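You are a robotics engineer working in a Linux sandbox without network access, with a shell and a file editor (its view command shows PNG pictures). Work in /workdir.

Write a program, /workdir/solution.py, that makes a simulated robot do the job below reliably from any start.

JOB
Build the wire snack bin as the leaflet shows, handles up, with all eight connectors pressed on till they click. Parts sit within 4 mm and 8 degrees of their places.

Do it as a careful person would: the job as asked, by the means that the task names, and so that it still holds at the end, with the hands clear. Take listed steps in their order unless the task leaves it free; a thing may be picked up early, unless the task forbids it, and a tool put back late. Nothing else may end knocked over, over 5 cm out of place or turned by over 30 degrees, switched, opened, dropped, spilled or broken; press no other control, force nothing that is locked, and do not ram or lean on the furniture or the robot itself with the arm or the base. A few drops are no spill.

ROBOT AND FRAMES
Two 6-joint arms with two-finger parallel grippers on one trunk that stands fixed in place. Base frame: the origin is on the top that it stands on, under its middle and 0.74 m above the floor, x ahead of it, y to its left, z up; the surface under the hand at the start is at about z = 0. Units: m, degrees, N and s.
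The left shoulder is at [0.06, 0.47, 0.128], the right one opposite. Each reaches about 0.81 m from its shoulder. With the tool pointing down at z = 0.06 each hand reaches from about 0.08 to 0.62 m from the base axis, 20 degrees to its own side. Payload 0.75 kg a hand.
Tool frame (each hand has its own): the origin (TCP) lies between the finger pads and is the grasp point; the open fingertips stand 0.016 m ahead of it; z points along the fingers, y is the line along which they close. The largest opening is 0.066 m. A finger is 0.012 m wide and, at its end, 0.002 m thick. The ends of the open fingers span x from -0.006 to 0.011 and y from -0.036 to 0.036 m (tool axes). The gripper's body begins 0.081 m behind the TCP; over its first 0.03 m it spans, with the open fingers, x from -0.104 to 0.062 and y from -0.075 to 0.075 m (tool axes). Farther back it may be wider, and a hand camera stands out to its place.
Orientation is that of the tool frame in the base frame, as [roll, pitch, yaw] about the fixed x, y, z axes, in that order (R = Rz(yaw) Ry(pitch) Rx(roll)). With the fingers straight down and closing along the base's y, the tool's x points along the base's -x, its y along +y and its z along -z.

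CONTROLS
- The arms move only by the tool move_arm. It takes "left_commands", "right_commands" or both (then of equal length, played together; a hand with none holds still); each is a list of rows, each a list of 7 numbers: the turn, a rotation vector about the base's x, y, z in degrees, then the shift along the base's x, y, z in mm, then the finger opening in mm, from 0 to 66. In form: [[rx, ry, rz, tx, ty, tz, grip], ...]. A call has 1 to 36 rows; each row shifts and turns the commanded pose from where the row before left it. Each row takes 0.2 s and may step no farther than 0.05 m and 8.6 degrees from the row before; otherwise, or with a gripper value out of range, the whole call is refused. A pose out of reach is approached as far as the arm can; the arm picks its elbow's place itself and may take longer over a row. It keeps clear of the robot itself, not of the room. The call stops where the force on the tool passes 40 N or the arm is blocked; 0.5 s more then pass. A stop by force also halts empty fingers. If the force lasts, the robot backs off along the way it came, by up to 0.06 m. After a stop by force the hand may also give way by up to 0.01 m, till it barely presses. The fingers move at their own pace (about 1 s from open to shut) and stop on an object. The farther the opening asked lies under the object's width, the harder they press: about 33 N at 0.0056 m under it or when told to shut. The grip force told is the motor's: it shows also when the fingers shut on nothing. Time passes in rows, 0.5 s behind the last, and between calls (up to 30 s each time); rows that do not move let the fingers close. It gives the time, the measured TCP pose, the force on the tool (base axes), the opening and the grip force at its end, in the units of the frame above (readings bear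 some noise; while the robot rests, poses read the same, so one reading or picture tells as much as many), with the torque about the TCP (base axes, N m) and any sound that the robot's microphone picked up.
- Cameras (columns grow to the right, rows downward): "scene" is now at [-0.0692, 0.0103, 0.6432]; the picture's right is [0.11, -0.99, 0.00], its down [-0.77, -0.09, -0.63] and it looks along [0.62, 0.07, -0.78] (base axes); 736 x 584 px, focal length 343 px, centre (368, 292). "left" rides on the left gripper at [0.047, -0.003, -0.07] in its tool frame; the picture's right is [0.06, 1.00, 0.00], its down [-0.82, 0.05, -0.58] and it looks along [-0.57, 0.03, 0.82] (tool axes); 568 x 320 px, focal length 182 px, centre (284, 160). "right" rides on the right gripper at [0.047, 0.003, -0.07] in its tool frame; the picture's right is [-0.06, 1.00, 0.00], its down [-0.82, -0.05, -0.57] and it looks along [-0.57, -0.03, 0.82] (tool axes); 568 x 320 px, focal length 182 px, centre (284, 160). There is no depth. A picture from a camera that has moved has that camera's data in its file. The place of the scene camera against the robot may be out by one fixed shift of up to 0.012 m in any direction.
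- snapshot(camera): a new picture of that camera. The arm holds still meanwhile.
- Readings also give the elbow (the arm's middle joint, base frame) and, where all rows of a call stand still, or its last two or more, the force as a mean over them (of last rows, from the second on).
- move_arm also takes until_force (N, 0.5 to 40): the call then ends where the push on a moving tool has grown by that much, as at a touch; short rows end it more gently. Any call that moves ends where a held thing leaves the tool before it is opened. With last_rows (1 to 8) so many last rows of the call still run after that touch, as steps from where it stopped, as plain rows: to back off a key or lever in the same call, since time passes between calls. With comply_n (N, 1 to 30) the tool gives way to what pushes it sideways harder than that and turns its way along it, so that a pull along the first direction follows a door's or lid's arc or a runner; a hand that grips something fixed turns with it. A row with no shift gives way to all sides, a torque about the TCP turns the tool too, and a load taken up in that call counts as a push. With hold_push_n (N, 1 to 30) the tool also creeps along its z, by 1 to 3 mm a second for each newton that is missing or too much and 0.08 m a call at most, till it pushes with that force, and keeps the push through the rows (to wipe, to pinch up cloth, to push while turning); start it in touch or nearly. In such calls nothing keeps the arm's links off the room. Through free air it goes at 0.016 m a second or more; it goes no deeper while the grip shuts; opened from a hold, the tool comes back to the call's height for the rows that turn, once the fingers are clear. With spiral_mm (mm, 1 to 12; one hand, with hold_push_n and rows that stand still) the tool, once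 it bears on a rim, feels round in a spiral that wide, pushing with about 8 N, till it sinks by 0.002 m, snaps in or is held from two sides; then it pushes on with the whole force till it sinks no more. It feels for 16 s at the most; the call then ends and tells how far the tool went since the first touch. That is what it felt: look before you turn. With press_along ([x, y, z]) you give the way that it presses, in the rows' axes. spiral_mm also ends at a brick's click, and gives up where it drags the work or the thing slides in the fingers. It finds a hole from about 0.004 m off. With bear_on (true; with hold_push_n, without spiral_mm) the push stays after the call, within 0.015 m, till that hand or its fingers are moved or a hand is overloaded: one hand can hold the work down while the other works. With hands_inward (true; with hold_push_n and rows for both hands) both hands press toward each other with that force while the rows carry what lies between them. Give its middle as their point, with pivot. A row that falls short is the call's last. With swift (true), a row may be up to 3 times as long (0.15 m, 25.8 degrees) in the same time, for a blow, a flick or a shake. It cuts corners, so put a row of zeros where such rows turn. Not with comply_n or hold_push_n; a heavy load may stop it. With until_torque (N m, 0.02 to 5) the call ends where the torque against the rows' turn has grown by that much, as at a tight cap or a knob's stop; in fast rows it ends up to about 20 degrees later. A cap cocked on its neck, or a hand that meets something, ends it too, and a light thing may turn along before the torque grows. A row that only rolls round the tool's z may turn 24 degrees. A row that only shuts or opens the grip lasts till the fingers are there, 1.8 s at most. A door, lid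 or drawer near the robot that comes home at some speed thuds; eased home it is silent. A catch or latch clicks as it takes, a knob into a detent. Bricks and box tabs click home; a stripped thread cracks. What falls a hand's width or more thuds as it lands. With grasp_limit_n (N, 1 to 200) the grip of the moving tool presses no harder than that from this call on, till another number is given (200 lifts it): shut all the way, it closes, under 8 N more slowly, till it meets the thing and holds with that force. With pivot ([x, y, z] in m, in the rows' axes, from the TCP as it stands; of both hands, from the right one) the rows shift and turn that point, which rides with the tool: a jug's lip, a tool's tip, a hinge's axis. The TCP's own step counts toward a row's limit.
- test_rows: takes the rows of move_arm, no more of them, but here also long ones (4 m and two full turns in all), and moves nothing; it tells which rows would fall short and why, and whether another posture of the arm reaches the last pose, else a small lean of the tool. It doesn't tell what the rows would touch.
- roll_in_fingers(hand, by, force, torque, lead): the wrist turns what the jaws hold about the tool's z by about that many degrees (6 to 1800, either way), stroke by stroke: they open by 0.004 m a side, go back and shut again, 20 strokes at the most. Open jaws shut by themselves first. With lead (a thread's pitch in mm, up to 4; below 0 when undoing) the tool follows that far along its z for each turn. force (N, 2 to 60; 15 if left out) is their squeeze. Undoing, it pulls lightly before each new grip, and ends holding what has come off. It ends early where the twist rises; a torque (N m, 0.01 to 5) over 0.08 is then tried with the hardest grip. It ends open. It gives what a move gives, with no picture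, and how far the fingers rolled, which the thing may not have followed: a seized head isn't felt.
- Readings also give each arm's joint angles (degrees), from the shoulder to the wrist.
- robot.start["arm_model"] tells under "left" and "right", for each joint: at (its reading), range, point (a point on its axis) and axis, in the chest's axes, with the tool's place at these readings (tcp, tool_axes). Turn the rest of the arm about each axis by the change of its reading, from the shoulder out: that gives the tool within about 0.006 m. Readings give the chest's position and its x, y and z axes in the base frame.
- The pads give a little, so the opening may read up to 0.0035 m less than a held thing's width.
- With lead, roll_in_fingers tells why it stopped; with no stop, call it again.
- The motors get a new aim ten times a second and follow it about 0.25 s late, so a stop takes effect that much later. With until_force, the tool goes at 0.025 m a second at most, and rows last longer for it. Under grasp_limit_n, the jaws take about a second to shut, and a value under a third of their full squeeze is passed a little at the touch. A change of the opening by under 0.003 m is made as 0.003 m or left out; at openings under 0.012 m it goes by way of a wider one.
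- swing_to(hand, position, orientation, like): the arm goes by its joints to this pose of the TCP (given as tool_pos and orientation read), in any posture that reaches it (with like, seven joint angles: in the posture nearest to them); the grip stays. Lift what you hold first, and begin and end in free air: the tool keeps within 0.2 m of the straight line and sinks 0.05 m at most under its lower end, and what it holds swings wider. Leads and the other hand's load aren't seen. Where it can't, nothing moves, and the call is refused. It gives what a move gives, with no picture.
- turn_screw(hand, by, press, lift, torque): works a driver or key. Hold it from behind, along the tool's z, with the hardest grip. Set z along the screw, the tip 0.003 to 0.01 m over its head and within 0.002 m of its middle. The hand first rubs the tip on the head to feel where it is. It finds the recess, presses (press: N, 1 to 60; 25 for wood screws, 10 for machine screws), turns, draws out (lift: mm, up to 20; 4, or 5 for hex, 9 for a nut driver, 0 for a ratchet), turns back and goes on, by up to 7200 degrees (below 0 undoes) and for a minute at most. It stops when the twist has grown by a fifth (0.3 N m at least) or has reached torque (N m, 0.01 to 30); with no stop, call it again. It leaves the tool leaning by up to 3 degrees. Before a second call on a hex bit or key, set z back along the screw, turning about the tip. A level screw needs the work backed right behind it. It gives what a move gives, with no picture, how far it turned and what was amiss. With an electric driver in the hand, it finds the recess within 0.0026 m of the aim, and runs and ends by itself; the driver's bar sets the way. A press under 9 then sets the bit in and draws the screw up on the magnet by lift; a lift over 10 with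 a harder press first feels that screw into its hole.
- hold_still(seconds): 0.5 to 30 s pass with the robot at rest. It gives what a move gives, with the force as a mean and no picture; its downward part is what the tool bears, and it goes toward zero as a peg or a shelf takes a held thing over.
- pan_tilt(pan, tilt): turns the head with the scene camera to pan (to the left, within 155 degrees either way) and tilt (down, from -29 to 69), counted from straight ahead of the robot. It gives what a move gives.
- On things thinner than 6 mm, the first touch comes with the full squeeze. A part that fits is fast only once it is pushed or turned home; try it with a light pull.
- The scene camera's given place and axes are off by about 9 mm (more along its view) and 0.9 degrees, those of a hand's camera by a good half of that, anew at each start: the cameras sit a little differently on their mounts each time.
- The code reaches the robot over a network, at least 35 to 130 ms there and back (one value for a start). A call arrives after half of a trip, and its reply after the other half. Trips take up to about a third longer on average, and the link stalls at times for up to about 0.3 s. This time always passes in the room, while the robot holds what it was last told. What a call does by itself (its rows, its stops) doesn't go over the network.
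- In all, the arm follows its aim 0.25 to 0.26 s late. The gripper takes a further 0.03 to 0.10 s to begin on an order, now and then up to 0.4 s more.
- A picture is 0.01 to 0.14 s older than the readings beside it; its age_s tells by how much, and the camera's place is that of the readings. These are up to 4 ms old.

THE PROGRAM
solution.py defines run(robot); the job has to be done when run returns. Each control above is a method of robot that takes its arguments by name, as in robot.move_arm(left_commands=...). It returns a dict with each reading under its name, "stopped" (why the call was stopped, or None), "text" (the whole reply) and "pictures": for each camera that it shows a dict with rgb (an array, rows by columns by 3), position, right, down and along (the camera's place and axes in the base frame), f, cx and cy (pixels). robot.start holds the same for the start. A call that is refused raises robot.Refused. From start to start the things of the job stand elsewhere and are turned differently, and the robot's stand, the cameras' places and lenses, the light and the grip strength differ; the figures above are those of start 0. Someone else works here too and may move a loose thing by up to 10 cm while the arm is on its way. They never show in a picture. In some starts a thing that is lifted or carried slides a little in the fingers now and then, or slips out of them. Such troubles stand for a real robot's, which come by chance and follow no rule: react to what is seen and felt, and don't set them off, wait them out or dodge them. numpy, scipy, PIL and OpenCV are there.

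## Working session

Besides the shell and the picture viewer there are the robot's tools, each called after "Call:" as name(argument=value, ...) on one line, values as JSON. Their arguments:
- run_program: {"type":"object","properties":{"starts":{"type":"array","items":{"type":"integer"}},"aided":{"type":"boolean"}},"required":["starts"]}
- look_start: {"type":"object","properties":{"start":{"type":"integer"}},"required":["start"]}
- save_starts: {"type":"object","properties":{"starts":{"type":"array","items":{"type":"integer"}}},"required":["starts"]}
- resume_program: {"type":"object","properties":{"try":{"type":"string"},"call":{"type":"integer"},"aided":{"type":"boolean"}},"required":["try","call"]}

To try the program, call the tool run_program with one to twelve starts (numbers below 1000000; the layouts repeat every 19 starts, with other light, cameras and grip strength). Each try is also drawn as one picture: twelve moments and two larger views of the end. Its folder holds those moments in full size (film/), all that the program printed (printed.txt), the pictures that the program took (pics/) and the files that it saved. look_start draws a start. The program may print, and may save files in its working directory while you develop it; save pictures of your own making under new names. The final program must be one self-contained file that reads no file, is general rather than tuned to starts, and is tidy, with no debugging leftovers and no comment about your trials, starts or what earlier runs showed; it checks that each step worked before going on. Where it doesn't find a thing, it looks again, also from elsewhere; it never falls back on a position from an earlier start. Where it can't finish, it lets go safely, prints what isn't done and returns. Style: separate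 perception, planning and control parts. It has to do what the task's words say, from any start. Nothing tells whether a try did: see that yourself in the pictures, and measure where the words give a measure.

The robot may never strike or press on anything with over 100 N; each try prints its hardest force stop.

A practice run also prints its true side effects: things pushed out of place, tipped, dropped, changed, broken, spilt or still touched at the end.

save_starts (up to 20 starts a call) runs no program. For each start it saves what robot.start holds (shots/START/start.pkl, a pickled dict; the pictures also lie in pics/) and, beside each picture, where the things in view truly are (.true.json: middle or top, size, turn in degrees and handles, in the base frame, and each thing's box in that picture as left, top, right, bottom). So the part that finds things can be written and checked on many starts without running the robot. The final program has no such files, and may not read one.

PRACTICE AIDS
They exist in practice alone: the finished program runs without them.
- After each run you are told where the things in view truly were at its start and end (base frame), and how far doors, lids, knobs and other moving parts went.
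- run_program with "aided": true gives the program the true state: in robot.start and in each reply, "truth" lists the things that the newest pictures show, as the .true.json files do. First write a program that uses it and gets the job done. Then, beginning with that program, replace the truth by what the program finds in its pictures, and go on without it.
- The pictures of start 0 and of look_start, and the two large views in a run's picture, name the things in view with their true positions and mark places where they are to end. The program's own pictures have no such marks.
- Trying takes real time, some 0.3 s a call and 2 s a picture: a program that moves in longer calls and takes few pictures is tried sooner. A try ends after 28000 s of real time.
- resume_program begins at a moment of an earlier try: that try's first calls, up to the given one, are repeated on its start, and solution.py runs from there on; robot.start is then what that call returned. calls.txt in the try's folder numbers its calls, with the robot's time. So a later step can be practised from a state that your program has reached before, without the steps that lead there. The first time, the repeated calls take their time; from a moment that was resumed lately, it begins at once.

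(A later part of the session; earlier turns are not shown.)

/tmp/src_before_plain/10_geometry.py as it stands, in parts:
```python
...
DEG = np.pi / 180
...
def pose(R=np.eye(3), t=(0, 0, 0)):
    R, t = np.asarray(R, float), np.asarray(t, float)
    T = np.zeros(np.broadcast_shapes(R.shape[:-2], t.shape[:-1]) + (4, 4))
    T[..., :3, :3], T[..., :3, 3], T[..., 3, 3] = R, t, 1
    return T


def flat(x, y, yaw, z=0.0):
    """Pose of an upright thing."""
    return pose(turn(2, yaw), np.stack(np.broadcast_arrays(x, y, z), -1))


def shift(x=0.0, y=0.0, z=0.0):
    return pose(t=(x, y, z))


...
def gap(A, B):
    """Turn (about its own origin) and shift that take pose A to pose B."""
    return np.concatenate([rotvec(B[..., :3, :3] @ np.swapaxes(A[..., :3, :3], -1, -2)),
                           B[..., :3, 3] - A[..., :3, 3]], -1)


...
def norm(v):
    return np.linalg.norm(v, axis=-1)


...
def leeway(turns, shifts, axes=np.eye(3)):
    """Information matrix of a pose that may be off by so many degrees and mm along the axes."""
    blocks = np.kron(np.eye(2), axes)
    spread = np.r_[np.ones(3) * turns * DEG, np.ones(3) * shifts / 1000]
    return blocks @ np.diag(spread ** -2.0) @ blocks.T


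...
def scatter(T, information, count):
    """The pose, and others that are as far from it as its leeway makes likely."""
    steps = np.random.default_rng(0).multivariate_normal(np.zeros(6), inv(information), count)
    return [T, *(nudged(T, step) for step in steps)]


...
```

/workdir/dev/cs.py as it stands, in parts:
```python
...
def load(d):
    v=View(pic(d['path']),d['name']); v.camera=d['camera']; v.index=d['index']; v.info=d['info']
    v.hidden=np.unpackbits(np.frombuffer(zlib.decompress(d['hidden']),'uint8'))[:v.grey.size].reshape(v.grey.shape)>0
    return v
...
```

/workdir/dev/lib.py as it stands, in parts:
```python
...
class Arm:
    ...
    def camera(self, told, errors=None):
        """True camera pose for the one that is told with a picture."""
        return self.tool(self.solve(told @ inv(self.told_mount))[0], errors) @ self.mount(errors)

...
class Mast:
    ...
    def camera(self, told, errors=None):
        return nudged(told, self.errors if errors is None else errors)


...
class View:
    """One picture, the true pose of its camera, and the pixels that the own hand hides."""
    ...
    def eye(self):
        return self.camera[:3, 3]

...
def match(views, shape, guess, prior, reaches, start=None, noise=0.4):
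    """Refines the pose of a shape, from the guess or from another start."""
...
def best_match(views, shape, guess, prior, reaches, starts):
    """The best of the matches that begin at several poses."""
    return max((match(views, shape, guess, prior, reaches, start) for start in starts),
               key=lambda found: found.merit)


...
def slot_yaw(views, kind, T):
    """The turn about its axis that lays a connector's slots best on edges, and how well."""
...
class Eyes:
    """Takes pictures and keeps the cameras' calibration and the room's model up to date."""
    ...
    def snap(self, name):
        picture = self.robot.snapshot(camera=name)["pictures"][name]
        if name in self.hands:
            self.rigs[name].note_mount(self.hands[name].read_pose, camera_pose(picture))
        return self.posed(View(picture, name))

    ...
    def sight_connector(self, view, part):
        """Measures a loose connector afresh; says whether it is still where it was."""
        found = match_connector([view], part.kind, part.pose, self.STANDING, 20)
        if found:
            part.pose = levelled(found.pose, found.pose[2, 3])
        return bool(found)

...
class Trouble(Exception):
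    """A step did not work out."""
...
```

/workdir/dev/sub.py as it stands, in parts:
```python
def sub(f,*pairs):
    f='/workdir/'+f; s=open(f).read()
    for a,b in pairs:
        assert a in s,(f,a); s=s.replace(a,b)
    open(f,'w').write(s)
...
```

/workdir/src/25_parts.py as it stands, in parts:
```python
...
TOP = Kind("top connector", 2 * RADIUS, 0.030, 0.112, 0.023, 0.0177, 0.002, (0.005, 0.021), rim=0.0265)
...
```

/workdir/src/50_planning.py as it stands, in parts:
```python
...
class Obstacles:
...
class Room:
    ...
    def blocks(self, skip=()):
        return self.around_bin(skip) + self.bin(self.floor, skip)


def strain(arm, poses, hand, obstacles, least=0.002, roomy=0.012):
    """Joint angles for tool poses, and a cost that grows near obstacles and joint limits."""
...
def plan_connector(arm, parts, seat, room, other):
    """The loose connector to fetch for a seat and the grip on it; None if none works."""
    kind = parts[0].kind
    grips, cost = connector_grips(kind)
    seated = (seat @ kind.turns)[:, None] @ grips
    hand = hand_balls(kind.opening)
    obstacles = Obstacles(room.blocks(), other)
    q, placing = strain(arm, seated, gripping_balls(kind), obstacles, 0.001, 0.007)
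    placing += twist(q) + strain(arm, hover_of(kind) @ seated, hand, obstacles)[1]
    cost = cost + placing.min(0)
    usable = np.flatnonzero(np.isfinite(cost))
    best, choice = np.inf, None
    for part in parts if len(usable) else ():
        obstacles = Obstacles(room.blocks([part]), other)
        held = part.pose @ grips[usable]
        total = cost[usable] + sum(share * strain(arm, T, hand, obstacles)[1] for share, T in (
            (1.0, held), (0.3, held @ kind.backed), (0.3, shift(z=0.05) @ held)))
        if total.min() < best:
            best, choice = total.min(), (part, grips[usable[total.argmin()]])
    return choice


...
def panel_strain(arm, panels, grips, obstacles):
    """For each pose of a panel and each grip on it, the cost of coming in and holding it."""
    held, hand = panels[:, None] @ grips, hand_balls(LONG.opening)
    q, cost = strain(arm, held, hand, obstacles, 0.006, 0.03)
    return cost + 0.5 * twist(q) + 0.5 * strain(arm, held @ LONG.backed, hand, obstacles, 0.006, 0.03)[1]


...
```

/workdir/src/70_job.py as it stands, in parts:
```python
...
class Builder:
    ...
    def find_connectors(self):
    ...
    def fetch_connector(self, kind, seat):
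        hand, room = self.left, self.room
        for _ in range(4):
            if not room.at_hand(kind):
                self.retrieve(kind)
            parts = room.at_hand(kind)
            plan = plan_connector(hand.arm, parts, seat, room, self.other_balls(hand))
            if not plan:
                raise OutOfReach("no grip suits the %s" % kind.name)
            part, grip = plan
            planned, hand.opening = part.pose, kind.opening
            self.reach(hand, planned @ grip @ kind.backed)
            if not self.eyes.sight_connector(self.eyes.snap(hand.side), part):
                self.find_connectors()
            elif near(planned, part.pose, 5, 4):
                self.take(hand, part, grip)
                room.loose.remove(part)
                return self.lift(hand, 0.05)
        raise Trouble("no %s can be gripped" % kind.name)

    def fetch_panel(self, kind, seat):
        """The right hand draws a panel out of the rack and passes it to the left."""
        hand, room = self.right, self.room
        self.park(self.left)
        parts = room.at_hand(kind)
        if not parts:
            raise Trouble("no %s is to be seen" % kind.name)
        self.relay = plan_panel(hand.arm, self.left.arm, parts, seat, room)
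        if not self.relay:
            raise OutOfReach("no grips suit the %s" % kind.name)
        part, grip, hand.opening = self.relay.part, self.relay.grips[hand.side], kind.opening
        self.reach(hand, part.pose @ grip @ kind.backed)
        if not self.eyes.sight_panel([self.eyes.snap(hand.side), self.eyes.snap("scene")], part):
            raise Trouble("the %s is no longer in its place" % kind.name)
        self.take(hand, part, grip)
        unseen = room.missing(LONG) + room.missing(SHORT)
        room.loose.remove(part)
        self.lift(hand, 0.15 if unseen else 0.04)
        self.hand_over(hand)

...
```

```bash
cd /workdir; sed -n 1,216p src/30_vision.py; sed -n 1,55p src/36_connectors.py
```

```text
# ---------------------------------------------------------------------------
# Perception: laying line models of known parts over pictures
# ---------------------------------------------------------------------------

# A mark is a dark wire of a given radius, or one of these; an outline has a plain surface inside it.
DARK_EDGE, DARK_OUTLINE, ANY_EDGE, ANY_OUTLINE = 0.0, -1.0, -2.0, -3.0
PLAIN = 0.001, 0.002, 0.0035  # how far inside an outline its surface is tested
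GLARE = 0.45  # pixels by which the bright side of an edge spreads over the dark one


class View:
    """One picture, the true pose of its camera, and the pixels that the own hand hides."""

    def __init__(self, picture, name):
        self.name = name
        self.rgb = picture["rgb"].astype(np.float32)
        self.grey = self.rgb @ np.float32([0.5, 0.4, 0.1])
        self.focal = picture["f"]
        self.centre = np.array([picture["cx"], picture["cy"]]) - 0.5
        self.told = self.camera = camera_pose(picture)
        self.hidden = np.zeros(self.grey.shape, bool)

    @property
    def eye(self):
        return self.camera[:3, 3]

    def project(self, points):
        local = (points - self.eye) @ self.camera[:3, :3]
        depth = np.maximum(local[..., 2], 1e-3)
        return self.centre + self.focal * local[..., :2] / depth[..., None], depth

    def shows(self, pixels):
        rows, columns = self.hidden.shape
        u, v = np.moveaxis(np.rint(np.clip(pixels, -1, 1e4)).astype(int), -1, 0)
        inside = (u >= 2) & (u < columns - 2) & (v >= 2) & (v < rows - 2)
        return inside & ~self.hidden[np.clip(v, 0, rows - 1), np.clip(u, 0, columns - 1)]


def sample(image, pixels):
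    """Image values at an array of pixel positions of any shape."""
    spots = np.asarray(pixels, np.float32).reshape(-1, 2)
    padded = np.pad(spots, ((0, -len(spots) % 1024), (0, 0))).reshape(-1, 1024, 2)
    values = cv2.remap(image, padded, None, cv2.INTER_LINEAR, borderMode=cv2.BORDER_REPLICATE)
    values = values.reshape((-1,) + image.shape[2:])[:len(spots)]
    return values.reshape(pixels.shape[:-1] + image.shape[2:])


def marks(points, along, outward, kind):
    """Rows of a line model: point, direction of the line, its outer side, kind of mark."""
    points = np.asarray(points, float).reshape(-1, 3)
    return np.c_[points, np.broadcast_to(along, points.shape),
                 np.broadcast_to(outward, points.shape), np.full(len(points), kind)]


def line(a, b, kind, outward=(0, 0, 0), step=0.005):
    a, b = np.array(a, float), np.array(b, float)
    count = max(2, int(norm(b - a) / step))
    return marks(a + np.outer((np.arange(count) + 0.5) / count, b - a), (b - a) / norm(b - a),
                 outward, kind)


def spokes(count):
    angles = np.arange(count) * 2 * np.pi / count
    return np.c_[np.cos(angles), np.sin(angles), np.zeros(count)]


def rim(eye, centre, radius, height, kind, count=40):
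    """The round parts of the outline of an upright cylinder, seen from above."""
    out = spokes(count)
    points = centre + radius * out
    points[((eye - points) * out).sum(1) < 0, 2] += height
    return marks(points, np.cross(UP, out), out, kind)


def carried(T, model):
    R = T[:3, :3].T
    return np.c_[place(T, model[:, :3]), model[:, 3:6] @ R, model[:, 6:9] @ R, model[:, 9]]


def outlined(view, shape, T):
    """A shape (a function from the eye's place to a line model) at the pose T, for one view."""
    return carried(T, shape((view.eye - T[:3, 3]) @ T[:3, :3]))


def profiles(view, model, offsets):
    """For each mark: its pixel, the way across its line, and how well it fits at each offset."""
    pixels, depth = view.project(model[:, :3])
    along = view.project(model[:, :3] + 1e-4 * model[:, 3:6])[0] - pixels
    along /= norm(along)[:, None] + 1e-12
    across = along[:, ::-1] * [-1, 1]
    outward = view.project(model[:, :3] + 1e-4 * model[:, 6:9])[0] - pixels
    across[(outward * across).sum(1) < 0] *= -1
    pixels = np.where(depth[:, None] > 0.015, pixels, -1e3)
    track = pixels[:, None] + offsets[:, None] * across[:, None]

    def beside(image, rows, distance):
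        spots = track[rows] + (np.reshape(distance, (-1, 1)) * across[rows])[:, None]
        return sum(sample(image, spots + k * along[rows, None]) for k in (-1, 0, 1)) / 3

    response = np.zeros(track.shape[:2])
    rows = model[:, 9] > 0
    if rows.any():
        half = np.maximum(model[rows, 9] * view.focal / depth[rows], 0.5)
        a, b = beside(view.grey, rows, -half - 1.2), beside(view.grey, rows, half + 1.2)
        core = (beside(view.grey, rows, -0.6 * half) + beside(view.grey, rows, 0.6 * half)) / 2
        response[rows] = ((a + b) / 2 - core - 0.25 * abs(a - b)) / ((a + b) / 2 + 10)
        response[rows] /= np.clip(3 * half - 0.5, 1, 4)[:, None]  # thick wires have to be darker
    for kind in np.unique(model[~rows, 9]):
        rows = model[:, 9] == kind
        image = view.grey if kind > ANY_EDGE else view.rgb
        contrast = np.asarray if kind > ANY_EDGE else norm
        a, b = beside(image, rows, -0.8), beside(image, rows, 0.8)
        step = contrast(b - a)
        if kind in (DARK_OUTLINE, ANY_OUTLINE):
            inside = [beside(image, rows, -0.8 - deep * view.focal / depth[rows]) for deep in PLAIN]
            step -= 0.8 * np.max([contrast(c - a) for c in inside], 0).clip(0)
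        response[rows] = step / (np.maximum(a, b).reshape(len(a), -1).max(1, keepdims=True) + 10)
    return pixels, across, response


def strength(response):
    return np.clip((response - 0.04) / 0.15, 0, 1)


def follow_marks(view, model, reach):
    """Seeks each mark across its line: that direction, the pixel found, weight, in sight."""
    offsets = span(reach, 0.5)
    pixels, across, response = profiles(view, model, offsets)
    best = np.argmax((response * np.exp(-0.25 * (offsets / reach) ** 2))[:, 1:-1], 1) + 1
    a, b, c = (response[np.arange(len(model)), best + k] for k in (-1, 0, 1))
    offset = offsets[best] + np.clip(0.25 * (a - c) / np.minimum(a - 2 * b + c, -1e-6), -0.5, 0.5)
    found = pixels + (offset + GLARE * np.isin(model[:, 9], (DARK_EDGE, DARK_OUTLINE)))[:, None] * across
    seen = view.shows(pixels) & view.shows(found)
    return across, found, strength(b) * (b >= a) * (b >= c) * seen, seen


def pixel_slopes(view, points, centre, across):
    """How far points move across their lines as their shape turns about `centre` and shifts."""
    pixels, depth = view.project(points)
    slope = np.c_[across * view.focal, -(across * (pixels - view.centre)).sum(1)]
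    slope = slope / depth[:, None] @ view.camera[:3, :3].T
    return np.c_[np.cross(points - centre, slope), slope]


def search(views, shape, guess, prior, reach=16):
    """The pose within the leeway of a guess that lays the most marks on lines, by random trials."""
    offsets, slopes, tables = span(reach, 0.5), [], []
    for view in views:
        model = outlined(view, shape, guess)
        pixels, across, response = profiles(view, model, offsets)
        seen = view.shows(pixels)
        slopes.append(pixel_slopes(view, model[seen, :3], guess[:3, 3], across[seen]))
        tables.append(np.tanh(np.maximum(response[seen], 0) / 0.25))
    spread = np.linalg.cholesky(inv(prior))
    slopes, table = np.float32(2 * np.vstack(slopes) @ spread), np.vstack(tables)
    table = np.pad(np.float32(table - table.mean(1, keepdims=True)), ((0, 0), (1, 1)))
    rows, random = np.arange(len(table))[:, None], np.random.default_rng(0)
    trials = 1.3 * random.normal(size=(4000, 6))
    for keep, stir in (150, 0.35), (60, 0.2), (25, 0.1), (10, 0.05), (1, 0):
        columns = np.clip(slopes @ np.float32(trials.T) + (2 * reach + 1.5), 0, table.shape[1] - 1)
        scores = table[rows, columns.astype(int)].sum(0) - 0.5 * (trials ** 2).sum(1)
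        best = trials[np.argsort(-scores)[:keep]]
        trials = np.vstack([best, np.repeat(best, 1500 // keep, 0) + stir * random.normal(size=(1500, 6))])
    return nudged(guess, spread @ best[0])


@dataclass
class Match:
    pose: np.ndarray
    information: np.ndarray
    count: int  # marks that lie on their lines in the pictures
    share: float  # of the marks in sight

    @property
    def merit(self):
        return self.share * np.sqrt(self.count)


def match(views, shape, guess, prior, reaches, start=None, noise=0.4):
    """Refines the pose of a shape, from the guess or from another start."""
    T = guess if start is None else start
    for reach in reaches:
        found = []
        for view in views:
            model = shape((view.eye - T[:3, 3]) @ T[:3, :3])
            found.append((view, model[:, :3], *follow_marks(view, carried(T, model), reach)))
        for tolerance in np.array([0.3, 0.15, 0.15]) * reach:
            information, pull, count = prior.copy(), -prior @ gap(guess, T), 0
            for view, points, across, pixels, weight, _ in found:
                points = place(T, points)
                miss = ((pixels - view.project(points)[0]) * across).sum(1)
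                slope = pixel_slopes(view, points, T[:3, 3], across)
                trust = weight / (1 + (miss / tolerance) ** 2) / noise ** 2
                information += (slope * trust[:, None]).T @ slope
                pull += slope.T @ (trust * miss)
                count += int(((weight > 0.15) & (abs(miss) < 0.7)).sum())
            T = nudged(T, np.linalg.solve(information, pull))
    return Match(T, information, count, count / max(sum(f[-1].sum() for f in found), 1))


def best_match(views, shape, guess, prior, reaches, starts):
    """The best of the matches that begin at several poses."""
    return max((match(views, shape, guess, prior, reaches, start) for start in starts),
               key=lambda found: found.merit)


def match_mesh(views, shape, guess, prior, cell):
    """The best fit of a wire panel; as its mesh repeats, the fits one cell aside are tried too."""
    found = match(views, shape, guess, prior, (2, 1.5), search(views, shape, guess, prior))
    for _ in range(2):
        asides = [found.pose @ pose(t=way * step) for step in cell for way in (-1, 1)]
        rival = best_match(views, shape, guess, prior, (2, 1.5), asides)
        if rival.merit <= found.merit:
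            break
        found = rival
    return found
def connector_outline(kind, eye):
    """Line model of a connector's rims and sides, whatever its turn about its axis."""
    edge = DARK_OUTLINE if kind is FOOT else ANY_OUTLINE
    out = spokes(48)
    facing = out @ eye > RADIUS
    lower = facing if eye[2] > 0 else ~facing
    upper = facing if eye[2] < kind.rim else ~facing | (kind is TOP)
    model = [marks(RADIUS * out[rows] + z * UP, np.cross(UP, out[rows]), out[rows] + way * UP, edge)
             for rows, z, way in ((lower, 0, -1), (upper, kind.rim, 1))]
    away = norm(eye[:2])
    if away > 1.5 * RADIUS:
        for angle in np.arctan2(eye[1], eye[0]) + np.array([-1, 1]) * np.arccos(RADIUS / away):
            side = turn(2, angle)[:, 0]
            model.append(line(RADIUS * side + 0.003 * UP, RADIUS * side + (kind.rim - 0.003) * UP,
                              edge, side, 0.003))
    return np.vstack(model)


def slot_edges(kind, eye):
    """Line model of the mouths of the slots that face the eye and, from near by, of their flares."""
    model, near_by = [np.zeros((0, 10))], norm(eye) < 0.17
    edge = DARK_EDGE if kind is FOOT and not near_by else ANY_EDGE
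    for angle, way in product(np.arange(4) * np.pi / 2, (-1, 1)):
        out, round_it, _ = turn(2, angle + way * WIRE / RADIUS).T
        sight = eye - RADIUS * out - np.mean(kind.slots) * UP
        if sight @ out > max(0.25 * norm(sight[:2]), 0.12 * norm(sight)):
            a, b = (RADIUS * out + z * UP for z in np.add(kind.slots, [0.002, -0.002]))
            model.append(line(a, b, edge, way * round_it, 0.0015))
        if kind is FOOT and near_by and eye[2] - kind.rim > 0.3 * norm(eye):
            a, b = grid([0.008, 0.0165], way * FLARE, kind.rim) @ turn(2, angle).T
            model.append(line(a, b, DARK_EDGE, way * turn(2, angle)[:, 1], 0.002))
    return np.vstack(model)


def connector_shape(kind, eye):
    outline = connector_outline(kind, eye)
    notched = (abs(outline[:, :2]).min(1) < 0.0055) & (outline[:, 2] == kind.rim * (kind is FOOT))
    return np.vstack([outline[~notched], slot_edges(kind, eye)])


def slot_yaw(views, kind, T):
    """The turn about its axis that lays a connector's slots best on edges, and how well."""
    yaws, scores = span(45, 2)[1:] * DEG, []
    for yaw in yaws:
        turned, total, count = T @ flat(0, 0, yaw), 0, 4
        for view in views:
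            model = slot_edges(kind, (view.eye - T[:3, 3]) @ turned[:3, :3])
            if len(model):
                _, _, weight, seen = follow_marks(view, carried(turned, model), 1.5)
                total, count = total + weight.sum(), count + seen.sum()
        scores.append(total / count)
    scores = np.array(scores)
    scores = (2 * scores + np.roll(scores, 1) + np.roll(scores, -1)) / 4
    return yaws[scores.argmax()], scores.max() - np.median(scores)
```

```bash
cd /workdir; sed -n 60,122p src/10_geometry.py; sed -n 1,60p src/25_parts.py; cat dev/util.py | head -60; cat > /tmp/t2.py <<'E'
from util import *
import json,lib
from PIL import Image
def view(n):
    f=f'/workdir/runs/022_start200/pics/{n}_left'
    p=json.load(open(f+'.json')); p['rgb']=np.array(Image.open(f+'.png').convert('RGB'))
    return View(p,'left')
for n,px in (464,(281,105)),(473,(287,108)),(481,(284,106)),(489,(284,106)),(661,(284,106)):
    v=view(n); d=v.camera[:3,:3]@np.r_[(np.array(px)-v.centre)/v.focal,1]
    P=v.eye+d*(0.034-v.eye[2])/d[2]; g=shift(P[0],P[1],0.034-TOP.height)
    pr=leeway([3,3,3],[6,6,2.5])
    f=best_match([v],partial(connector_outline,TOP),g,pr,(5,3,2),scatter(g,Eyes.STANDING,40))
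    yaw,c=slot_yaw([v],TOP,f.pose); sp=flat(0,0,yaw)
    f2=match([v],partial(connector_shape,TOP),g@sp,pr,(2,2),f.pose@sp)
    print(n,round(f.share,2),round(c,2),f2.count,round(f2.share,2),f.pose[:3,3].round(3))
E
dev/py /tmp/t2.py
```

```text
def levelled(T, z=0.0):
    return flat(T[0, 3], T[1, 3], yaw_of(T), z)


def wrap(angle, period=2 * np.pi):
    return (angle + period / 2) % period - period / 2


def gap(A, B):
    """Turn (about its own origin) and shift that take pose A to pose B."""
    return np.concatenate([rotvec(B[..., :3, :3] @ np.swapaxes(A[..., :3, :3], -1, -2)),
                           B[..., :3, 3] - A[..., :3, 3]], -1)


def near(A, B, degrees, millimetres):
    way = gap(A, B)
    return norm(way[:3]) < degrees * DEG and norm(way[3:]) < millimetres / 1000


def nudged(T, step):
    return pose(rotation(step[..., :3]) @ T[..., :3, :3], T[..., :3, 3] + step[..., 3:])


def norm(v):
    return np.linalg.norm(v, axis=-1)


def grid(*axes):
    """All combinations of the values, one row each."""
    return np.stack(np.meshgrid(*axes, indexing="ij"), -1).reshape(-1, len(axes))


def span(reach, step):
    return np.arange(-reach, reach + step / 2, step)


def leeway(turns, shifts, axes=np.eye(3)):
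    """Information matrix of a pose that may be off by so many degrees and mm along the axes."""
    blocks = np.kron(np.eye(2), axes)
    spread = np.r_[np.ones(3) * turns * DEG, np.ones(3) * shifts / 1000]
    return blocks @ np.diag(spread ** -2.0) @ blocks.T


def about(information, lever):
    """An information matrix that holds for a point at `lever` from a pose, for the pose itself."""
    carry = np.eye(6)
    carry[3:, :3] = np.cross(lever, np.eye(3))
    return carry.T @ information @ carry


def scatter(T, information, count):
    """The pose, and others that are as far from it as its leeway makes likely."""
    steps = np.random.default_rng(0).multivariate_normal(np.zeros(6), inv(information), count)
    return [T, *(nudged(T, step) for step in steps)]


def pointing(heading, tilt):
    """Tool axes with the fingers down, tipped by `tilt` toward `heading`; the camera is below."""
    return turn(2, heading) @ turn(1, np.pi - np.asarray(tilt))


# ---------------------------------------------------------------------------
# The kit and the hand (each part's frame lies in the middle of its underside)
# ---------------------------------------------------------------------------

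STUDS = np.array([[0.11, 0.075, 0], [-0.11, 0.075, 0], [-0.11, -0.075, 0], [0.11, -0.075, 0]])
RADIUS = 0.018  # of the connectors and of the discs under the studs
DISC_HEIGHT = 0.006
STUD_HEIGHT = 0.016
WIRE = 0.002  # radius of the panels' frames, and half the width of the slots
FLARE = 0.0048  # half the width of a foot's slots at their upper end
TRAY = (0.27, 0.21, 0.011)
TRAY_FLOOR = 0.004
LEAFLET = (0.193, 0.42, 0.265)  # its board rises from the +x edge of its plate and leans back
LEAFLET_LEAN = 30 * DEG


@dataclass(frozen=True)
class Kind:
    name: str
    length: float
    height: float
    seat: float  # how high its underside sits in the finished bin
    engaged: float  # how far above that it first meets the parts below it
    caught: float  # and how far at the most when it rests on them after it has gone in
    tight: float = -0.006  # and from where on it only goes in under a push
    slots: tuple = ()  # of a connector: the heights between which their sides run straight
    rim: float = 0.0  # of a connector: the height of its cylinder
    handle: float = 0.0  # of a panel: how far it rises above the top edge

    @property
    def thickness(self):
        return 2 * (RADIUS if self.slots else WIRE)

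    @property
    def opening(self):
        return 0.048 if self.slots else 0.03

    @property
    def backed(self):
        """In the tool frame: where the hand waits and looks before it grips such a part."""
        return shift(z=-0.045 if self.slots else -0.07)

    @property
    def turns(self):
        """The turns that leave it looking the same."""
        return flat(0, 0, np.arange(0, 360, 90 if self.slots else 180) * DEG)


FOOT = Kind("foot connector", 2 * RADIUS, 0.035, DISC_HEIGHT, 0.01, 0.009, 0.0088, (0.014, 0.030), rim=0.035)
TOP = Kind("top connector", 2 * RADIUS, 0.030, 0.112, 0.023, 0.0177, 0.002, (0.005, 0.021), rim=0.0265)
LONG = Kind("long panel", 0.214, 0.115, 0.02, 0.021, 0.0045, handle=0.023)
SHORT = Kind("short panel", 0.144, 0.115, 0.02, 0.021, 0.0045)
# The leaflet's steps. Connector n sits over stud n; wall n runs from stud n to the next.
STEPS = (FOOT, (0, 1, 2, 3)), (LONG, (0, 2)), (SHORT, (1, 3)), (TOP, (0, 1, 2, 3))


def seat_of(kind, index):
    """A part's place in the frame of the floor panel. A wall's y axis points out of the bin."""
    if kind.slots:
        return shift(*STUDS[index, :2], kind.seat)
import sys,json,pickle,glob,time; sys.path.insert(0,'/workdir/dev')
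from lib import *
from tile import tile
np.set_printoptions(precision=2,suppress=True,linewidth=200)
import lib; lib._get_spy=lambda:None
def pic(path):
    d=json.load(open(path[:-4]+'.json')); d['rgb']=cv2.imread(path)[...,::-1].copy(); return d
def draw(v,pts,s=2,img=None,col=(0,255,0),r=6):
    if img is None: img=cv2.resize(v.rgb.astype('uint8'),None,fx=s,fy=s,interpolation=cv2.INTER_CUBIC)
    uv,z=v.project(np.asarray(pts)[:,:3])
    for u in (uv[z>0.01]+.5)*s-.5:
        if abs(u).max()<1e4: cv2.circle(img,(int(round(u[0]*8)),int(round(u[1]*8))),r,col,-1,cv2.LINE_AA,3)
    return img
def shp(v,shape,T): return carried(T,shape((v.eye-T[:3,3])@T[:3,:3]))
def things(n): return json.load(open(f'/workdir/shots/{n}/pics/000_scene.true.json'))['things']
def g6(A,B): return gap(A,B)/np.r_[[DEG]*3,[.001]*3]
def runlog(run):
    """log entries; snapshots get the path of their picture"""
    d=f'/workdir/runs/{run}'; L=pickle.load(open(d+'/log.pkl','rb')); files=sorted((f for f in glob.glob(d+'/pics/*.png') if '/000_' not in f),key=lambda f:int(f.split('/')[-1].split('_')[0])); i=0; last=None
    for e in L:
        if e[1]=='snapshot': last=e[3]['file']=files[i] if i<len(files) else None; i+=1
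        if e[1]=='note': e[3]['file']=last
    return L
def notes(L,tag): return [e[3] for e in L if e[1]=='note' and e[2]==tag]
def overlay(run,idx,s=2,by=None,crop=None):
    """picture number idx (1-based, order of snapshots) with the logged matches"""
    L=runlog(run); f=[e[3]['file'] for e in L if e[1]=='snapshot'][idx-1]
    img=cv2.resize(cv2.imread(f)[...,::-1],None,fx=s,fy=s,interpolation=cv2.INTER_CUBIC); txt=[]
    for e in L:
        if e[1]=='match' and e[2]==idx and (by is None or e[3]['by'] in by):
            col=(0,255,0) if e[3]['share']>.7 else (255,255,0) if e[3]['share']>.5 else (255,0,0)
            for u in (e[3]['uv']+.5)*s-.5: cv2.circle(img,(int(round(u[0]*8)),int(round(u[1]*8))),6,col,-1,cv2.LINE_AA,3)
            txt.append('%s %.2f'%(e[3]['by'][-9:],e[3]['share']))
    if crop: img=img[crop[1]*s:crop[3]*s,crop[0]*s:crop[2]*s].copy()
    cv2.putText(img,'#%d '%idx+' '.join(txt)[:110],(4,14),0,.45,(0,255,255),1)
    return img
def view_of(run,idx,L=None):
    L=L or runlog(run); f=[e[3]['file'] for e in L if e[1]=='snapshot'][idx-1]
    d=[e[3] for e in L if e[1]=='view' and e[2]==idx][-1]; v=View(pic(f),d['name']); v.camera=d['camera']; v.info=d; v.index=idx
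    if v.name!='scene': hide_fingers(v,v.camera@inv(d['mount'][v.name]),d['width'][v.name])
    return v
def joint_log(run,side):
    st=pickle.load(open(f'/workdir/runs/{run}/start.pkl','rb')); A=Arm(st,side); aim=A.read_joints(st); T=A.chain(aim)[0]; out=[]
    for e in runlog(run):
        if e[1]=='move_arm' and side+'_commands' in e[2]:
            for r in e[2][side+'_commands']: T=nudged(T,np.r_[np.array(r[:3])*DEG,np.array(r[3:6])/1000])
            q=A.read_joints(e[3])
            if e[3]['stopped']: T=A.chain(q)[0]
            out.append((e[0],A.solve(T,q)[0],q,np.array(e[3][side+'_ft_force']),len(e[2][side+'_commands'])))
    return out
def last_overlay(run,idx,s=2,crop=None,by=None):
    L=runlog(run); f=[e[3]['file'] for e in L if e[1]=='snapshot'][idx-1]
    img=cv2.resize(cv2.imread(f)[...,::-1],None,fx=s,fy=s,interpolation=cv2.INTER_CUBIC)
    es=[e for e in L if e[1]=='match' and e[2]==idx and (by is None or e[3]['by'] in by)]
    if es:
        for u in (es[-1][3]['uv']+.5)*s-.5: cv2.circle(img,(int(round(u[0]*8)),int(round(u[1]*8))),6,(0,255,0),-1,cv2.LINE_AA,3)
    if crop: img=img[crop[1]*s:crop[3]*s,crop[0]*s:crop[2]*s].copy()
    cv2.putText(img,'#%d '%idx+(' %.2f'%es[-1][3]['share'] if es else ''),(4,14),0,.45,(0,255,255),1); return img
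def snaps(run): return [(i+1,e[0],e[2]['camera']) for i,e in enumerate(e for e in runlog(run) if e[1]=='snapshot')]
464 0.38 0.68 61 0.59 [0.46 0.33 0.  ]
473 0.4 0.58 61 0.59 [0.46 0.33 0.  ]
481 0.43 0.62 58 0.57 [0.47 0.33 0.  ]
489 0.34 0.65 57 0.55 [0.46 0.33 0.  ]
661 0.69 0.73 86 0.83 [0.47 0.34 0.01]
```

```bash
cd /workdir; sed -n 68,160p src/50_planning.py; sed -n 298,372p src/50_planning.py; sed -n 1,25p src/10_geometry.py; ls runs/021_start99 | head -40
```

```text
                        + np.minimum(np.maximum(beside, out[:, 2]), 0))
            least[near] = np.minimum(least[near], distance - radii[near])
        if len(self.balls[1]):
            apart = cdist(centres.reshape(-1, 3), self.balls[0]) - self.balls[1]
            least = np.minimum(least, apart.min(1).reshape(least.shape) - radii)
        return least.min(-1)


class Room:
    """What is known of the table. Built parts are posed in the frame of the floor panel."""

    def __init__(self):
        self.floor = self.leaflet = self.tray = self.rack = None
        self.rack_known = False
        self.touched = False  # the bin, since the floor panel was last seen
        self.loose = []
        self.built = {}

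    @property
    def surveyed(self):
        return all(T is not None for T in (self.floor, self.leaflet, self.tray, self.rack))

    def fitted(self, kind):
        return [seat[1] for seat in self.built if seat[0] is kind]

    def bare_seats(self):
        """The seats that are still empty, in the leaflet's order."""
        return [(kind, index) for kind, indices in STEPS for index in indices
                if (kind, index) not in self.built]

    def at_hand(self, kind):
        return [part for part in self.loose if part.kind is kind]

    def missing(self, kind):
        """How many parts of a kind are neither fitted nor known to lie anywhere."""
        return sum(seat[0] is kind for seat in self.bare_seats()) - len(self.at_hand(kind))

    def walls_at(self, corner):
        return [self.built[(LONG, SHORT)[wall % 2], wall] for wall in (corner, (corner - 1) % 4)]

    def grounded(self, spots):
        """Spots on the table, raised to the tray's floor or the floor panel where they lie on those."""
        for T, half in (self.tray, np.array(TRAY[:2]) / 2), (self.floor, STUDS[0, :2]):
            spots[(abs(place(inv(T), spots)[:, :2]) < half).all(1), 2] = TRAY_FLOOR
        return spots

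    def tray_spots(self):
        """Places in and around the connector tray where a loose connector may stand."""
        spots = grid(np.arange(-0.34, 0.18, 0.003), span(0.26, 0.003), 0) + self.tray[:3, 3]
        taken = Obstacles(self.fixtures()[1:2] + self.bin(self.floor)[:1], table=False)
        return self.grounded(spots[taken.clearance(spots[:, None], np.zeros(1)) > 0.01])

    def stray_spots(self, centre):
        """Places around a point where a connector may have fallen."""
        spots = self.grounded(grid(span(0.14, 0.0035), span(0.14, 0.0035), 0) + [*centre[:2], 0])
        known = [b for part in self.loose for b in part_blocks(part.kind, part.pose)]
        taken = Obstacles(known + self.fixtures()[1:2] + self.bin(self.floor)[5:], table=False)
        return spots[taken.clearance(spots[:, None] + RADIUS * UP, np.zeros(1)) > 0.012]

    def fixtures(self):
        board = self.leaflet @ pose(turn(1, -LEAFLET_LEAN), (LEAFLET[0] / 2, 0, 0))
        return [block(board @ shift(x=-0.06), (0.12, LEAFLET[1], LEAFLET[2] / np.cos(LEAFLET_LEAN))),
                block(self.leaflet, (*LEAFLET[:2], 0.01)), block(self.tray, (*TRAY[:2], 0.008)),
                block(self.rack, (*TRAY[:2], 0.022 if self.rack_known else 0.145))]

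    def around_bin(self, skip=()):
        return self.fixtures() + [b for part in self.loose if part not in skip
                                  for b in part_blocks(part.kind, part.pose)]

    def bin(self, floor, skip=()):
        blocks = [block(floor, (*2 * (STUDS[0, :2] + RADIUS), DISC_HEIGHT), RADIUS)]
        blocks += [block(floor @ shift(*stud), (0.01, 0.01, STUD_HEIGHT)) for stud in STUDS]
        return blocks + [b for part in self.built.values() if part not in skip
                         for b in part_blocks(part.kind, floor @ part.pose)]

    def blocks(self, skip=()):
        return self.around_bin(skip) + self.bin(self.floor, skip)


def strain(arm, poses, hand, obstacles, least=0.002, roomy=0.012):
    """Joint angles for tool poses, and a cost that grows near obstacles and joint limits."""
    q, room = arm.joints(poses)
    cost = np.full(room.shape, np.inf)
    reached = room > 3 * DEG
    if reached.any():
        clear = obstacles.clearance(*arm_balls(arm, q[reached], hand))
        cost[reached] = np.where(clear < least, np.inf,
                                 3 * np.clip(1 - clear / roomy, 0, 1) ** 2
                                 + 3 * np.clip(1 - room[reached] / (25 * DEG), 0, 1) ** 2)
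    return q, cost


def route(arm, start, goal, hand, obstacles, margin=0.02):

def easiest_turn(arm, load, seat, obstacles):
    """Of the turns in which a held part fits a seat, the one that suits the arm; None if none does."""
    tools = seat @ load.kind.turns @ inv(load.pose)
    q, room = arm.joints(tools)
    room = np.minimum(room, arm.joints(seat @ hover_of(load.kind) @ inv(seat) @ tools)[1])
    clear = obstacles.clearance(*arm_balls(arm, q, gripping_balls(load.kind)))
    ease = np.minimum(room / (25 * DEG), (clear + 0.003) / 0.012)
    if ease.max() < 0:
        return None
    return load.kind.turns[np.argmax(np.where(ease < 0, -np.inf, np.minimum(ease, 1) - 0.3 * twist(q)))]


def hover_of(kind):
    """In the frame of a seat: where its part waits. A short wall slides in from outside."""
    return shift(0, 0.022 * (kind is SHORT), 0.04)


def panel_grips(kind, alongs, heading, tilts):
    """Tool poses on a panel's top edge, in the panel's frame."""
    along, tilt = grid(alongs, tilts * DEG).T
    return pose(pointing(heading, tilt), grid(along, 0, kind.height - 0.012))


def placing_grips(kind):
    """The left hand's grips on a panel, and how little each is liked."""
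    grips = panel_grips(kind, np.linspace(0, kind.length / 2 - 0.02, 4), np.pi, np.arange(10, 60, 8))
    return grips, 25 * grips[:, 0, 3] + np.maximum(np.pi - lean_of(grips) - 25 * DEG, 0) / (30 * DEG)


@dataclass
class Relay:
    """How a panel gets from the rack into the left hand."""
    part: Part
    station: np.ndarray  # the panel's pose when it changes hands
    grips: dict  # of each hand, in the panel's frame


def panel_strain(arm, panels, grips, obstacles):
    """For each pose of a panel and each grip on it, the cost of coming in and holding it."""
    held, hand = panels[:, None] @ grips, hand_balls(LONG.opening)
    q, cost = strain(arm, held, hand, obstacles, 0.006, 0.03)
    return cost + 0.5 * twist(q) + 0.5 * strain(arm, held @ LONG.backed, hand, obstacles, 0.006, 0.03)[1]


def plan_panel(giver, taker, parts, seat, room):
    """The relay for one of the loose panels, or None."""
    kind = parts[0].kind
    gives = panel_grips(kind, [0.014 - kind.length / 2], 0, np.arange(27.5, 66, 7.5))
    gives = np.vstack([gives, gives[:3] @ flat(0, 0, np.pi)])  # upside down it leaves more room
    takes, dislike = placing_grips(kind)
    hand, everything = hand_balls(kind.opening), Obstacles(room.blocks())
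    hovering = (seat @ hover_of(kind) @ kind.turns)[:, None] @ takes
    placing = (panel_strain(taker, seat @ kind.turns, takes, everything) + dislike
               + 0.5 * strain(taker, hovering, hand, everything)[1])
    picking = np.vstack([panel_strain(giver, part.pose @ kind.turns, gives,
                                      Obstacles(room.blocks([part]))) for part in parts])
    x, y, yaw, z = grid([0.36, 0.42, 0.48], [-0.14, -0.08, -0.02, 0.04, 0.1],
                        np.arange(60, 121, 15) * DEG, [0.17, 0.21]).T
    stations, balls = flat(x, y, yaw, z), part_balls(kind, np.eye(4))
    stations = stations[everything.clearance(place(stations, balls[:, :3]), balls[:, 3]) > 0.025]
    apart = np.array([np.minimum(*(Obstacles([], (place(give, hand[:, :3]), hand[:, 3]), False)
                                   .clearance(place(T, hand[:, :3]), hand[:, 3])
                                   for T in (takes, takes @ kind.backed))) for give in gives])
    total = ((0.5 * panel_strain(giver, stations, gives, everything) + picking.min(0))[:, :, None]
             + (0.5 * panel_strain(taker, stations, takes, everything) + placing.min(0))[:, None]
             + np.where(apart < 0.015, np.inf, 40 * np.maximum(0.04 - apart, 0)))
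    if not np.isfinite(total).any():
        return None
    station, give, take = np.unravel_index(total.argmin(), total.shape)
    part, spin = divmod(picking[:, give].argmin(), 2)
    parts[part].pose = parts[part].pose @ kind.turns[spin]
    return Relay(parts[part], stations[station], {giver.side: gives[give], taker.side: takes[take]})


# ---------------------------------------------------------------------------
# Geometry (metres and radians; a pose is a 4 x 4 matrix in the base frame)
# ---------------------------------------------------------------------------

DEG = np.pi / 180
UP = np.array([0.0, 0.0, 1.0])


def turn(axis, angle):
    """Rotation matrices about the x, y or z axis (0, 1, 2), for one angle or many."""
    angle = np.asarray(angle, float)
    i, j = (axis + 1) % 3, (axis + 2) % 3
    R = np.zeros(angle.shape + (3, 3))
    R[..., axis, axis] = 1
    R[..., i, i] = R[..., j, j] = np.cos(angle)
    R[..., j, i] = np.sin(angle)
    R[..., i, j] = -R[..., j, i]
    return R


def rotation(vector):
    return Rotation.from_rotvec(vector).as_matrix()


def rotvec(R):
calls.txt
ck_105.pkl
ck_129.pkl
ck_153.pkl
ck_198.pkl
ck_243.pkl
ck_333.pkl
ck_402.pkl
ck_41.pkl
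ck_432.pkl
ck_470.pkl
ck_552.pkl
ck_584.pkl
ck_65.pkl
film
film.png
log.pkl
pics
printed.txt
solution.py
start.pkl
trace.txt
```

```bash
cd /workdir; sed -n 24,32p src/10_geometry.py; cat > /tmp/e1.py <<'E'
from sub import *
sub('src/50_planning.py',
("""        self.loose = []
        self.built = {}
""","""        self.loose = []
        self.built = {}
        self.blind = []  # tool poses of grips that were given up, as the part was not made out
"""),
("""    def walls_at(self, corner):
""","""    def blindness(self, tools):
        \"\"\"A cost for tool poses that are like those of grips given up before.\"\"\"
        return sum(3 * np.exp(-norm(gap(T, tools) / np.repeat([60 * DEG, 0.03], 3)) ** 2)
                   for T in self.blind)

    def walls_at(self, corner):
"""),
("""        total = cost[usable] + sum(share * strain(arm, T, hand, obstacles)[1] for share, T in (
            (1.0, held), (0.3, held @ kind.backed), (0.3, shift(z=0.05) @ held)))
""","""        total = cost[usable] + room.blindness(held) + sum(
            share * strain(arm, T, hand, obstacles)[1]
            for share, T in ((1.0, held), (0.3, held @ kind.backed), (0.3, shift(z=0.05) @ held)))
"""),
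("""    picking = np.vstack([panel_strain(giver, part.pose @ kind.turns, gives,
                                      Obstacles(room.blocks([part]))) for part in parts])
""","""    picking = np.vstack([panel_strain(giver, part.pose @ kind.turns, gives, Obstacles(room.blocks([part])))
                         + room.blindness((part.pose @ kind.turns)[:, None] @ gives) for part in parts])
"""))
sub('src/70_job.py',
("""            if not self.eyes.sight_connector(self.eyes.snap(hand.side), part):
                self.find_connectors()
""","""            if not self.eyes.sight_connector(self.eyes.snap(hand.side), part):
                room.blind.append(planned @ grip)
                self.find_connectors()
"""),
("""            raise Trouble("the %s is no longer in its place" % kind.name)
""","""            room.blind.append(part.pose @ grip)
            raise Trouble("the %s is no longer in its place" % kind.name)
"""))
E
dev/py /tmp/e1.py; bash dev/build.sh lib; cat dev/t_plan.py | head -30; cat dev/wrap.py | head -60
```

```text
def rotvec(R):
    return Rotation.from_matrix(R).as_rotvec()


def pose(R=np.eye(3), t=(0, 0, 0)):
    R, t = np.asarray(R, float), np.asarray(t, float)
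    T = np.zeros(np.broadcast_shapes(R.shape[:-2], t.shape[:-1]) + (4, 4))
    T[..., :3, :3], T[..., :3, 3], T[..., 3, 3] = R, t, 1
import sys; sys.path.insert(0,'/workdir/dev')
from rooms import *
tl=lambda T:round(180-lean_of(T)/DEG)
LIM=float(sys.argv[1])
for n in map(int,sys.argv[2:]) if sys.argv[2:] else range(19):
    R,A,B=room_of(n%19); rng=np.random.default_rng(n)
    if n>=19:
        for X in A,B: X.errors=rng.normal(size=len(X.SPREAD))*X.SPREAD
        for k in 'leaflet','tray','rack': setattr(R,k,nudged(getattr(R,k),np.r_[0,0,rng.normal()*DEG,rng.normal(size=2)*.004,0]))
    R.rack_known=True; other=arm_balls(B,PARKED,hand_balls(.066)); o=[]; t0=time.time(); sited=False; failed=0
    def drag():
        for i in range(3):
            p=plan_drag(A,R,other)
            if not p: o.append('nodrag'); break
            o.append('DRAG(%s t%d %s)'%(p[0].kind.name[:4],tl(p[1]),np.round(g6(R.floor,p[2][-1])[2:5]).astype(int))); R.floor=p[2][-1]
            if due().min()<LIM and R.fitted(LONG): break
    def due():
        s=R.bare_seats(); s=[x for x in s if x[0] is s[0][0]]
        return fitting_costs(A,R.floor[None],R,s)[:,0]
    for it in range(16):
        if not R.bare_seats(): break
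        if R.built and (not sited or due().min()>LIM or failed): drag(); sited=True
        c=due(); kind,i=R.bare_seats()[c.argmin()]; parts=[p for p in R.loose if p.kind is kind]
        if kind.slots: p=plan_connector(A,parts,R.floor@seat_of(kind,i),R,other); part=p and p[0]; t=p and tl(p[1])
        if kind is TOP and p:
            sp=easiest_turn(A,Part(kind,inv(p[1])),R.floor@seat_of(kind,i),Obstacles(R.blocks())); hb=hand_balls(.036); t='%d,c%.0f'%(t,1000*Obstacles(R.bin(np.eye(4))).clearance(place(seat_of(kind,i)@sp@p[1],hb[:,:3])[None],hb[:,3])[0])
        if kind.slots: pass
        else: p=plan_panel(B,A,parts,R.floor@seat_of(kind,i),R); part=p and p.part; t=p and '%d@%d/%d%s'%(tl(p.grips['left']),p.grips['left'][0,3]*1000,tl(p.grips['right']),'F'*int(p.grips['right'][0,0]>0))
        failed=not p; o.append('%s%d:%.1f/%s'%(kind.name[0],i,c.min(),t))
        if p: R.loose.remove(part); R.built[kind,i]=Part(kind,seat_of(kind,i))
import pickle as _pk, time as _time, traceback as _tb
np.set_printoptions(precision=2, suppress=True, linewidth=200)
def g6(A,B): return gap(A,B)/np.r_[[DEG]*3,[.001]*3]
class Spy:
    def __init__(s, robot):
        s.r=robot; s.start=robot.start; s.Refused=robot.Refused; s.n=0; s.t0=_time.time(); s.log=[]; s.limit=globals().get('LIMIT',2400)
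        s.last=robot.start; s.seen={}; s.pics=0; s.sounds=[]
        _pk.dump({k:v for k,v in robot.start.items()},open('start.pkl','wb'))
    def __reduce__(s): return (_get_spy,())
    def __getattr__(s, name):
        f=getattr(s.r,name)
        def call(**kw):
            if _time.time()-s.t0>s.limit: raise SystemExit('wall clock')
            r=f(**kw); s.n+=1
            if 'left_tool_pos' in r: s.last=r
            s.pics+=name=='snapshot'; s.truth=r.get('truth',getattr(s,'truth',[]))
            extra=[l for l in r['text'].split('\n') if not l.startswith(('time','left_','right_','chest','head pan','left joints','right joints','stops so far'))]
            if extra and name!='snapshot': say('   !',s.n,' | '.join(extra)[:230])
            s.log.append((s.n,name,kw,{k:v for k,v in r.items() if k!='pictures'}))
            return r
        return call
    def true(s,name):
        say('   TRUTH',*['%s %s y%.1f t%.1f z%s;'%(t['name'],np.round(np.array(t['centre'])*1000),t['yaw'],t['tilt'],t['foot_top_z']) for t in s.truth if name in t['name']])
    def bin(s,room):
        fl=[t for t in s.truth if 'floor' in t['name']]
        if not fl: return
        F=flat(*fl[0]['centre'][:2],fl[0]['yaw']*DEG)
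        if abs(wrap(yaw_of(F)-yaw_of(room.floor)))>np.pi/2: F=F@flat(0,0,np.pi)
        o=[]; ft=np.array([t['centre'] for t in s.truth if 'foot' in t['name']]); 
        if len(ft)==4:
            P=place(F,STUDS); ft=np.array([ft[norm(ft-p).argmin()] for p in P])
            if norm(ft-P)[:].max()<.03: d=ft[0]+ft[3]-ft[1]-ft[2]; F=flat(*ft.mean(0)[:2],np.arctan2(d[1],d[0]))
        for t in s.truth:
            p=place(inv(F),np.array([t['centre']]))[0]
            if ('connector' in t['name'] or 'wire panel' in t['name']) and 'tray' not in t['name'] and abs(p[0])<.14 and abs(p[1])<.11:
                o.append('%s[%.0f %.0f %.0f y%.0f t%.0f]'%(t['name'][0],*p*1000,wrap(t['yaw']*DEG-yaw_of(F),np.pi/2)/DEG,t['tilt']))
        say('   BIN',g6(room.floor,F)[2:5].round(1),*sorted(o))
    def held(s,h):
        fl=[t for t in s.truth if 'floor' in t['name']]; cs=[t for t in s.truth if 'connector' in t['name'] and 'tray' not in t['name']]
        if not fl or not cs: return ''
        fl=fl[0]; S=place(flat(*fl['centre'][:2],fl['yaw']*DEG),STUDS); c=min(cs,key=lambda t:norm(t['centre']-h.tool[:3,3]))
        d=c['centre']-S[norm(S-c['centre']).argmin()]
        return '(%.0f %.0f z%.0f t%d y%d)'%(*(d*1000-[0,0,23.5 if 'foot' in c['name'] else 127]),c['tilt'],wrap((c['yaw']-fl['yaw'])*DEG,np.pi/2)/DEG)
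    def note(s,tag,**kw): s.log.append((s.n,'note',tag,_pk.loads(_pk.dumps(kw))))
def _get_spy(): return SPY
def say(*a): print(*a,file=TRACE,flush=True)
def checkpoint(b,tag): _pk.dump(b,open(f'ck_{SPY.n}.pkl','wb')); say('checkpoint',tag,SPY.n)
def _as_lib():
    import sys,types
    m=types.ModuleType('lib'); m.__dict__.update(globals()); sys.modules['lib']=m
    for o in list(globals().values()):
        if getattr(o,'__module__',None)==__name__ and isinstance(o,(type,types.FunctionType)): o.__module__='lib'
    Kind.__reduce__=lambda s:[n for n in('FOOT','TOP','LONG','SHORT') if globals()[n] is s][0]
def restore(path):
    b=_pk.load(open(path,'rb')); return b
def _spy_on():
    _as_lib()
    g=globals(); m0=g['match']; v0=View.__init__
    def init(s,*a): v0(s,*a); s.index=SPY.pics; s.call=SPY.n
    View.__init__=init
```

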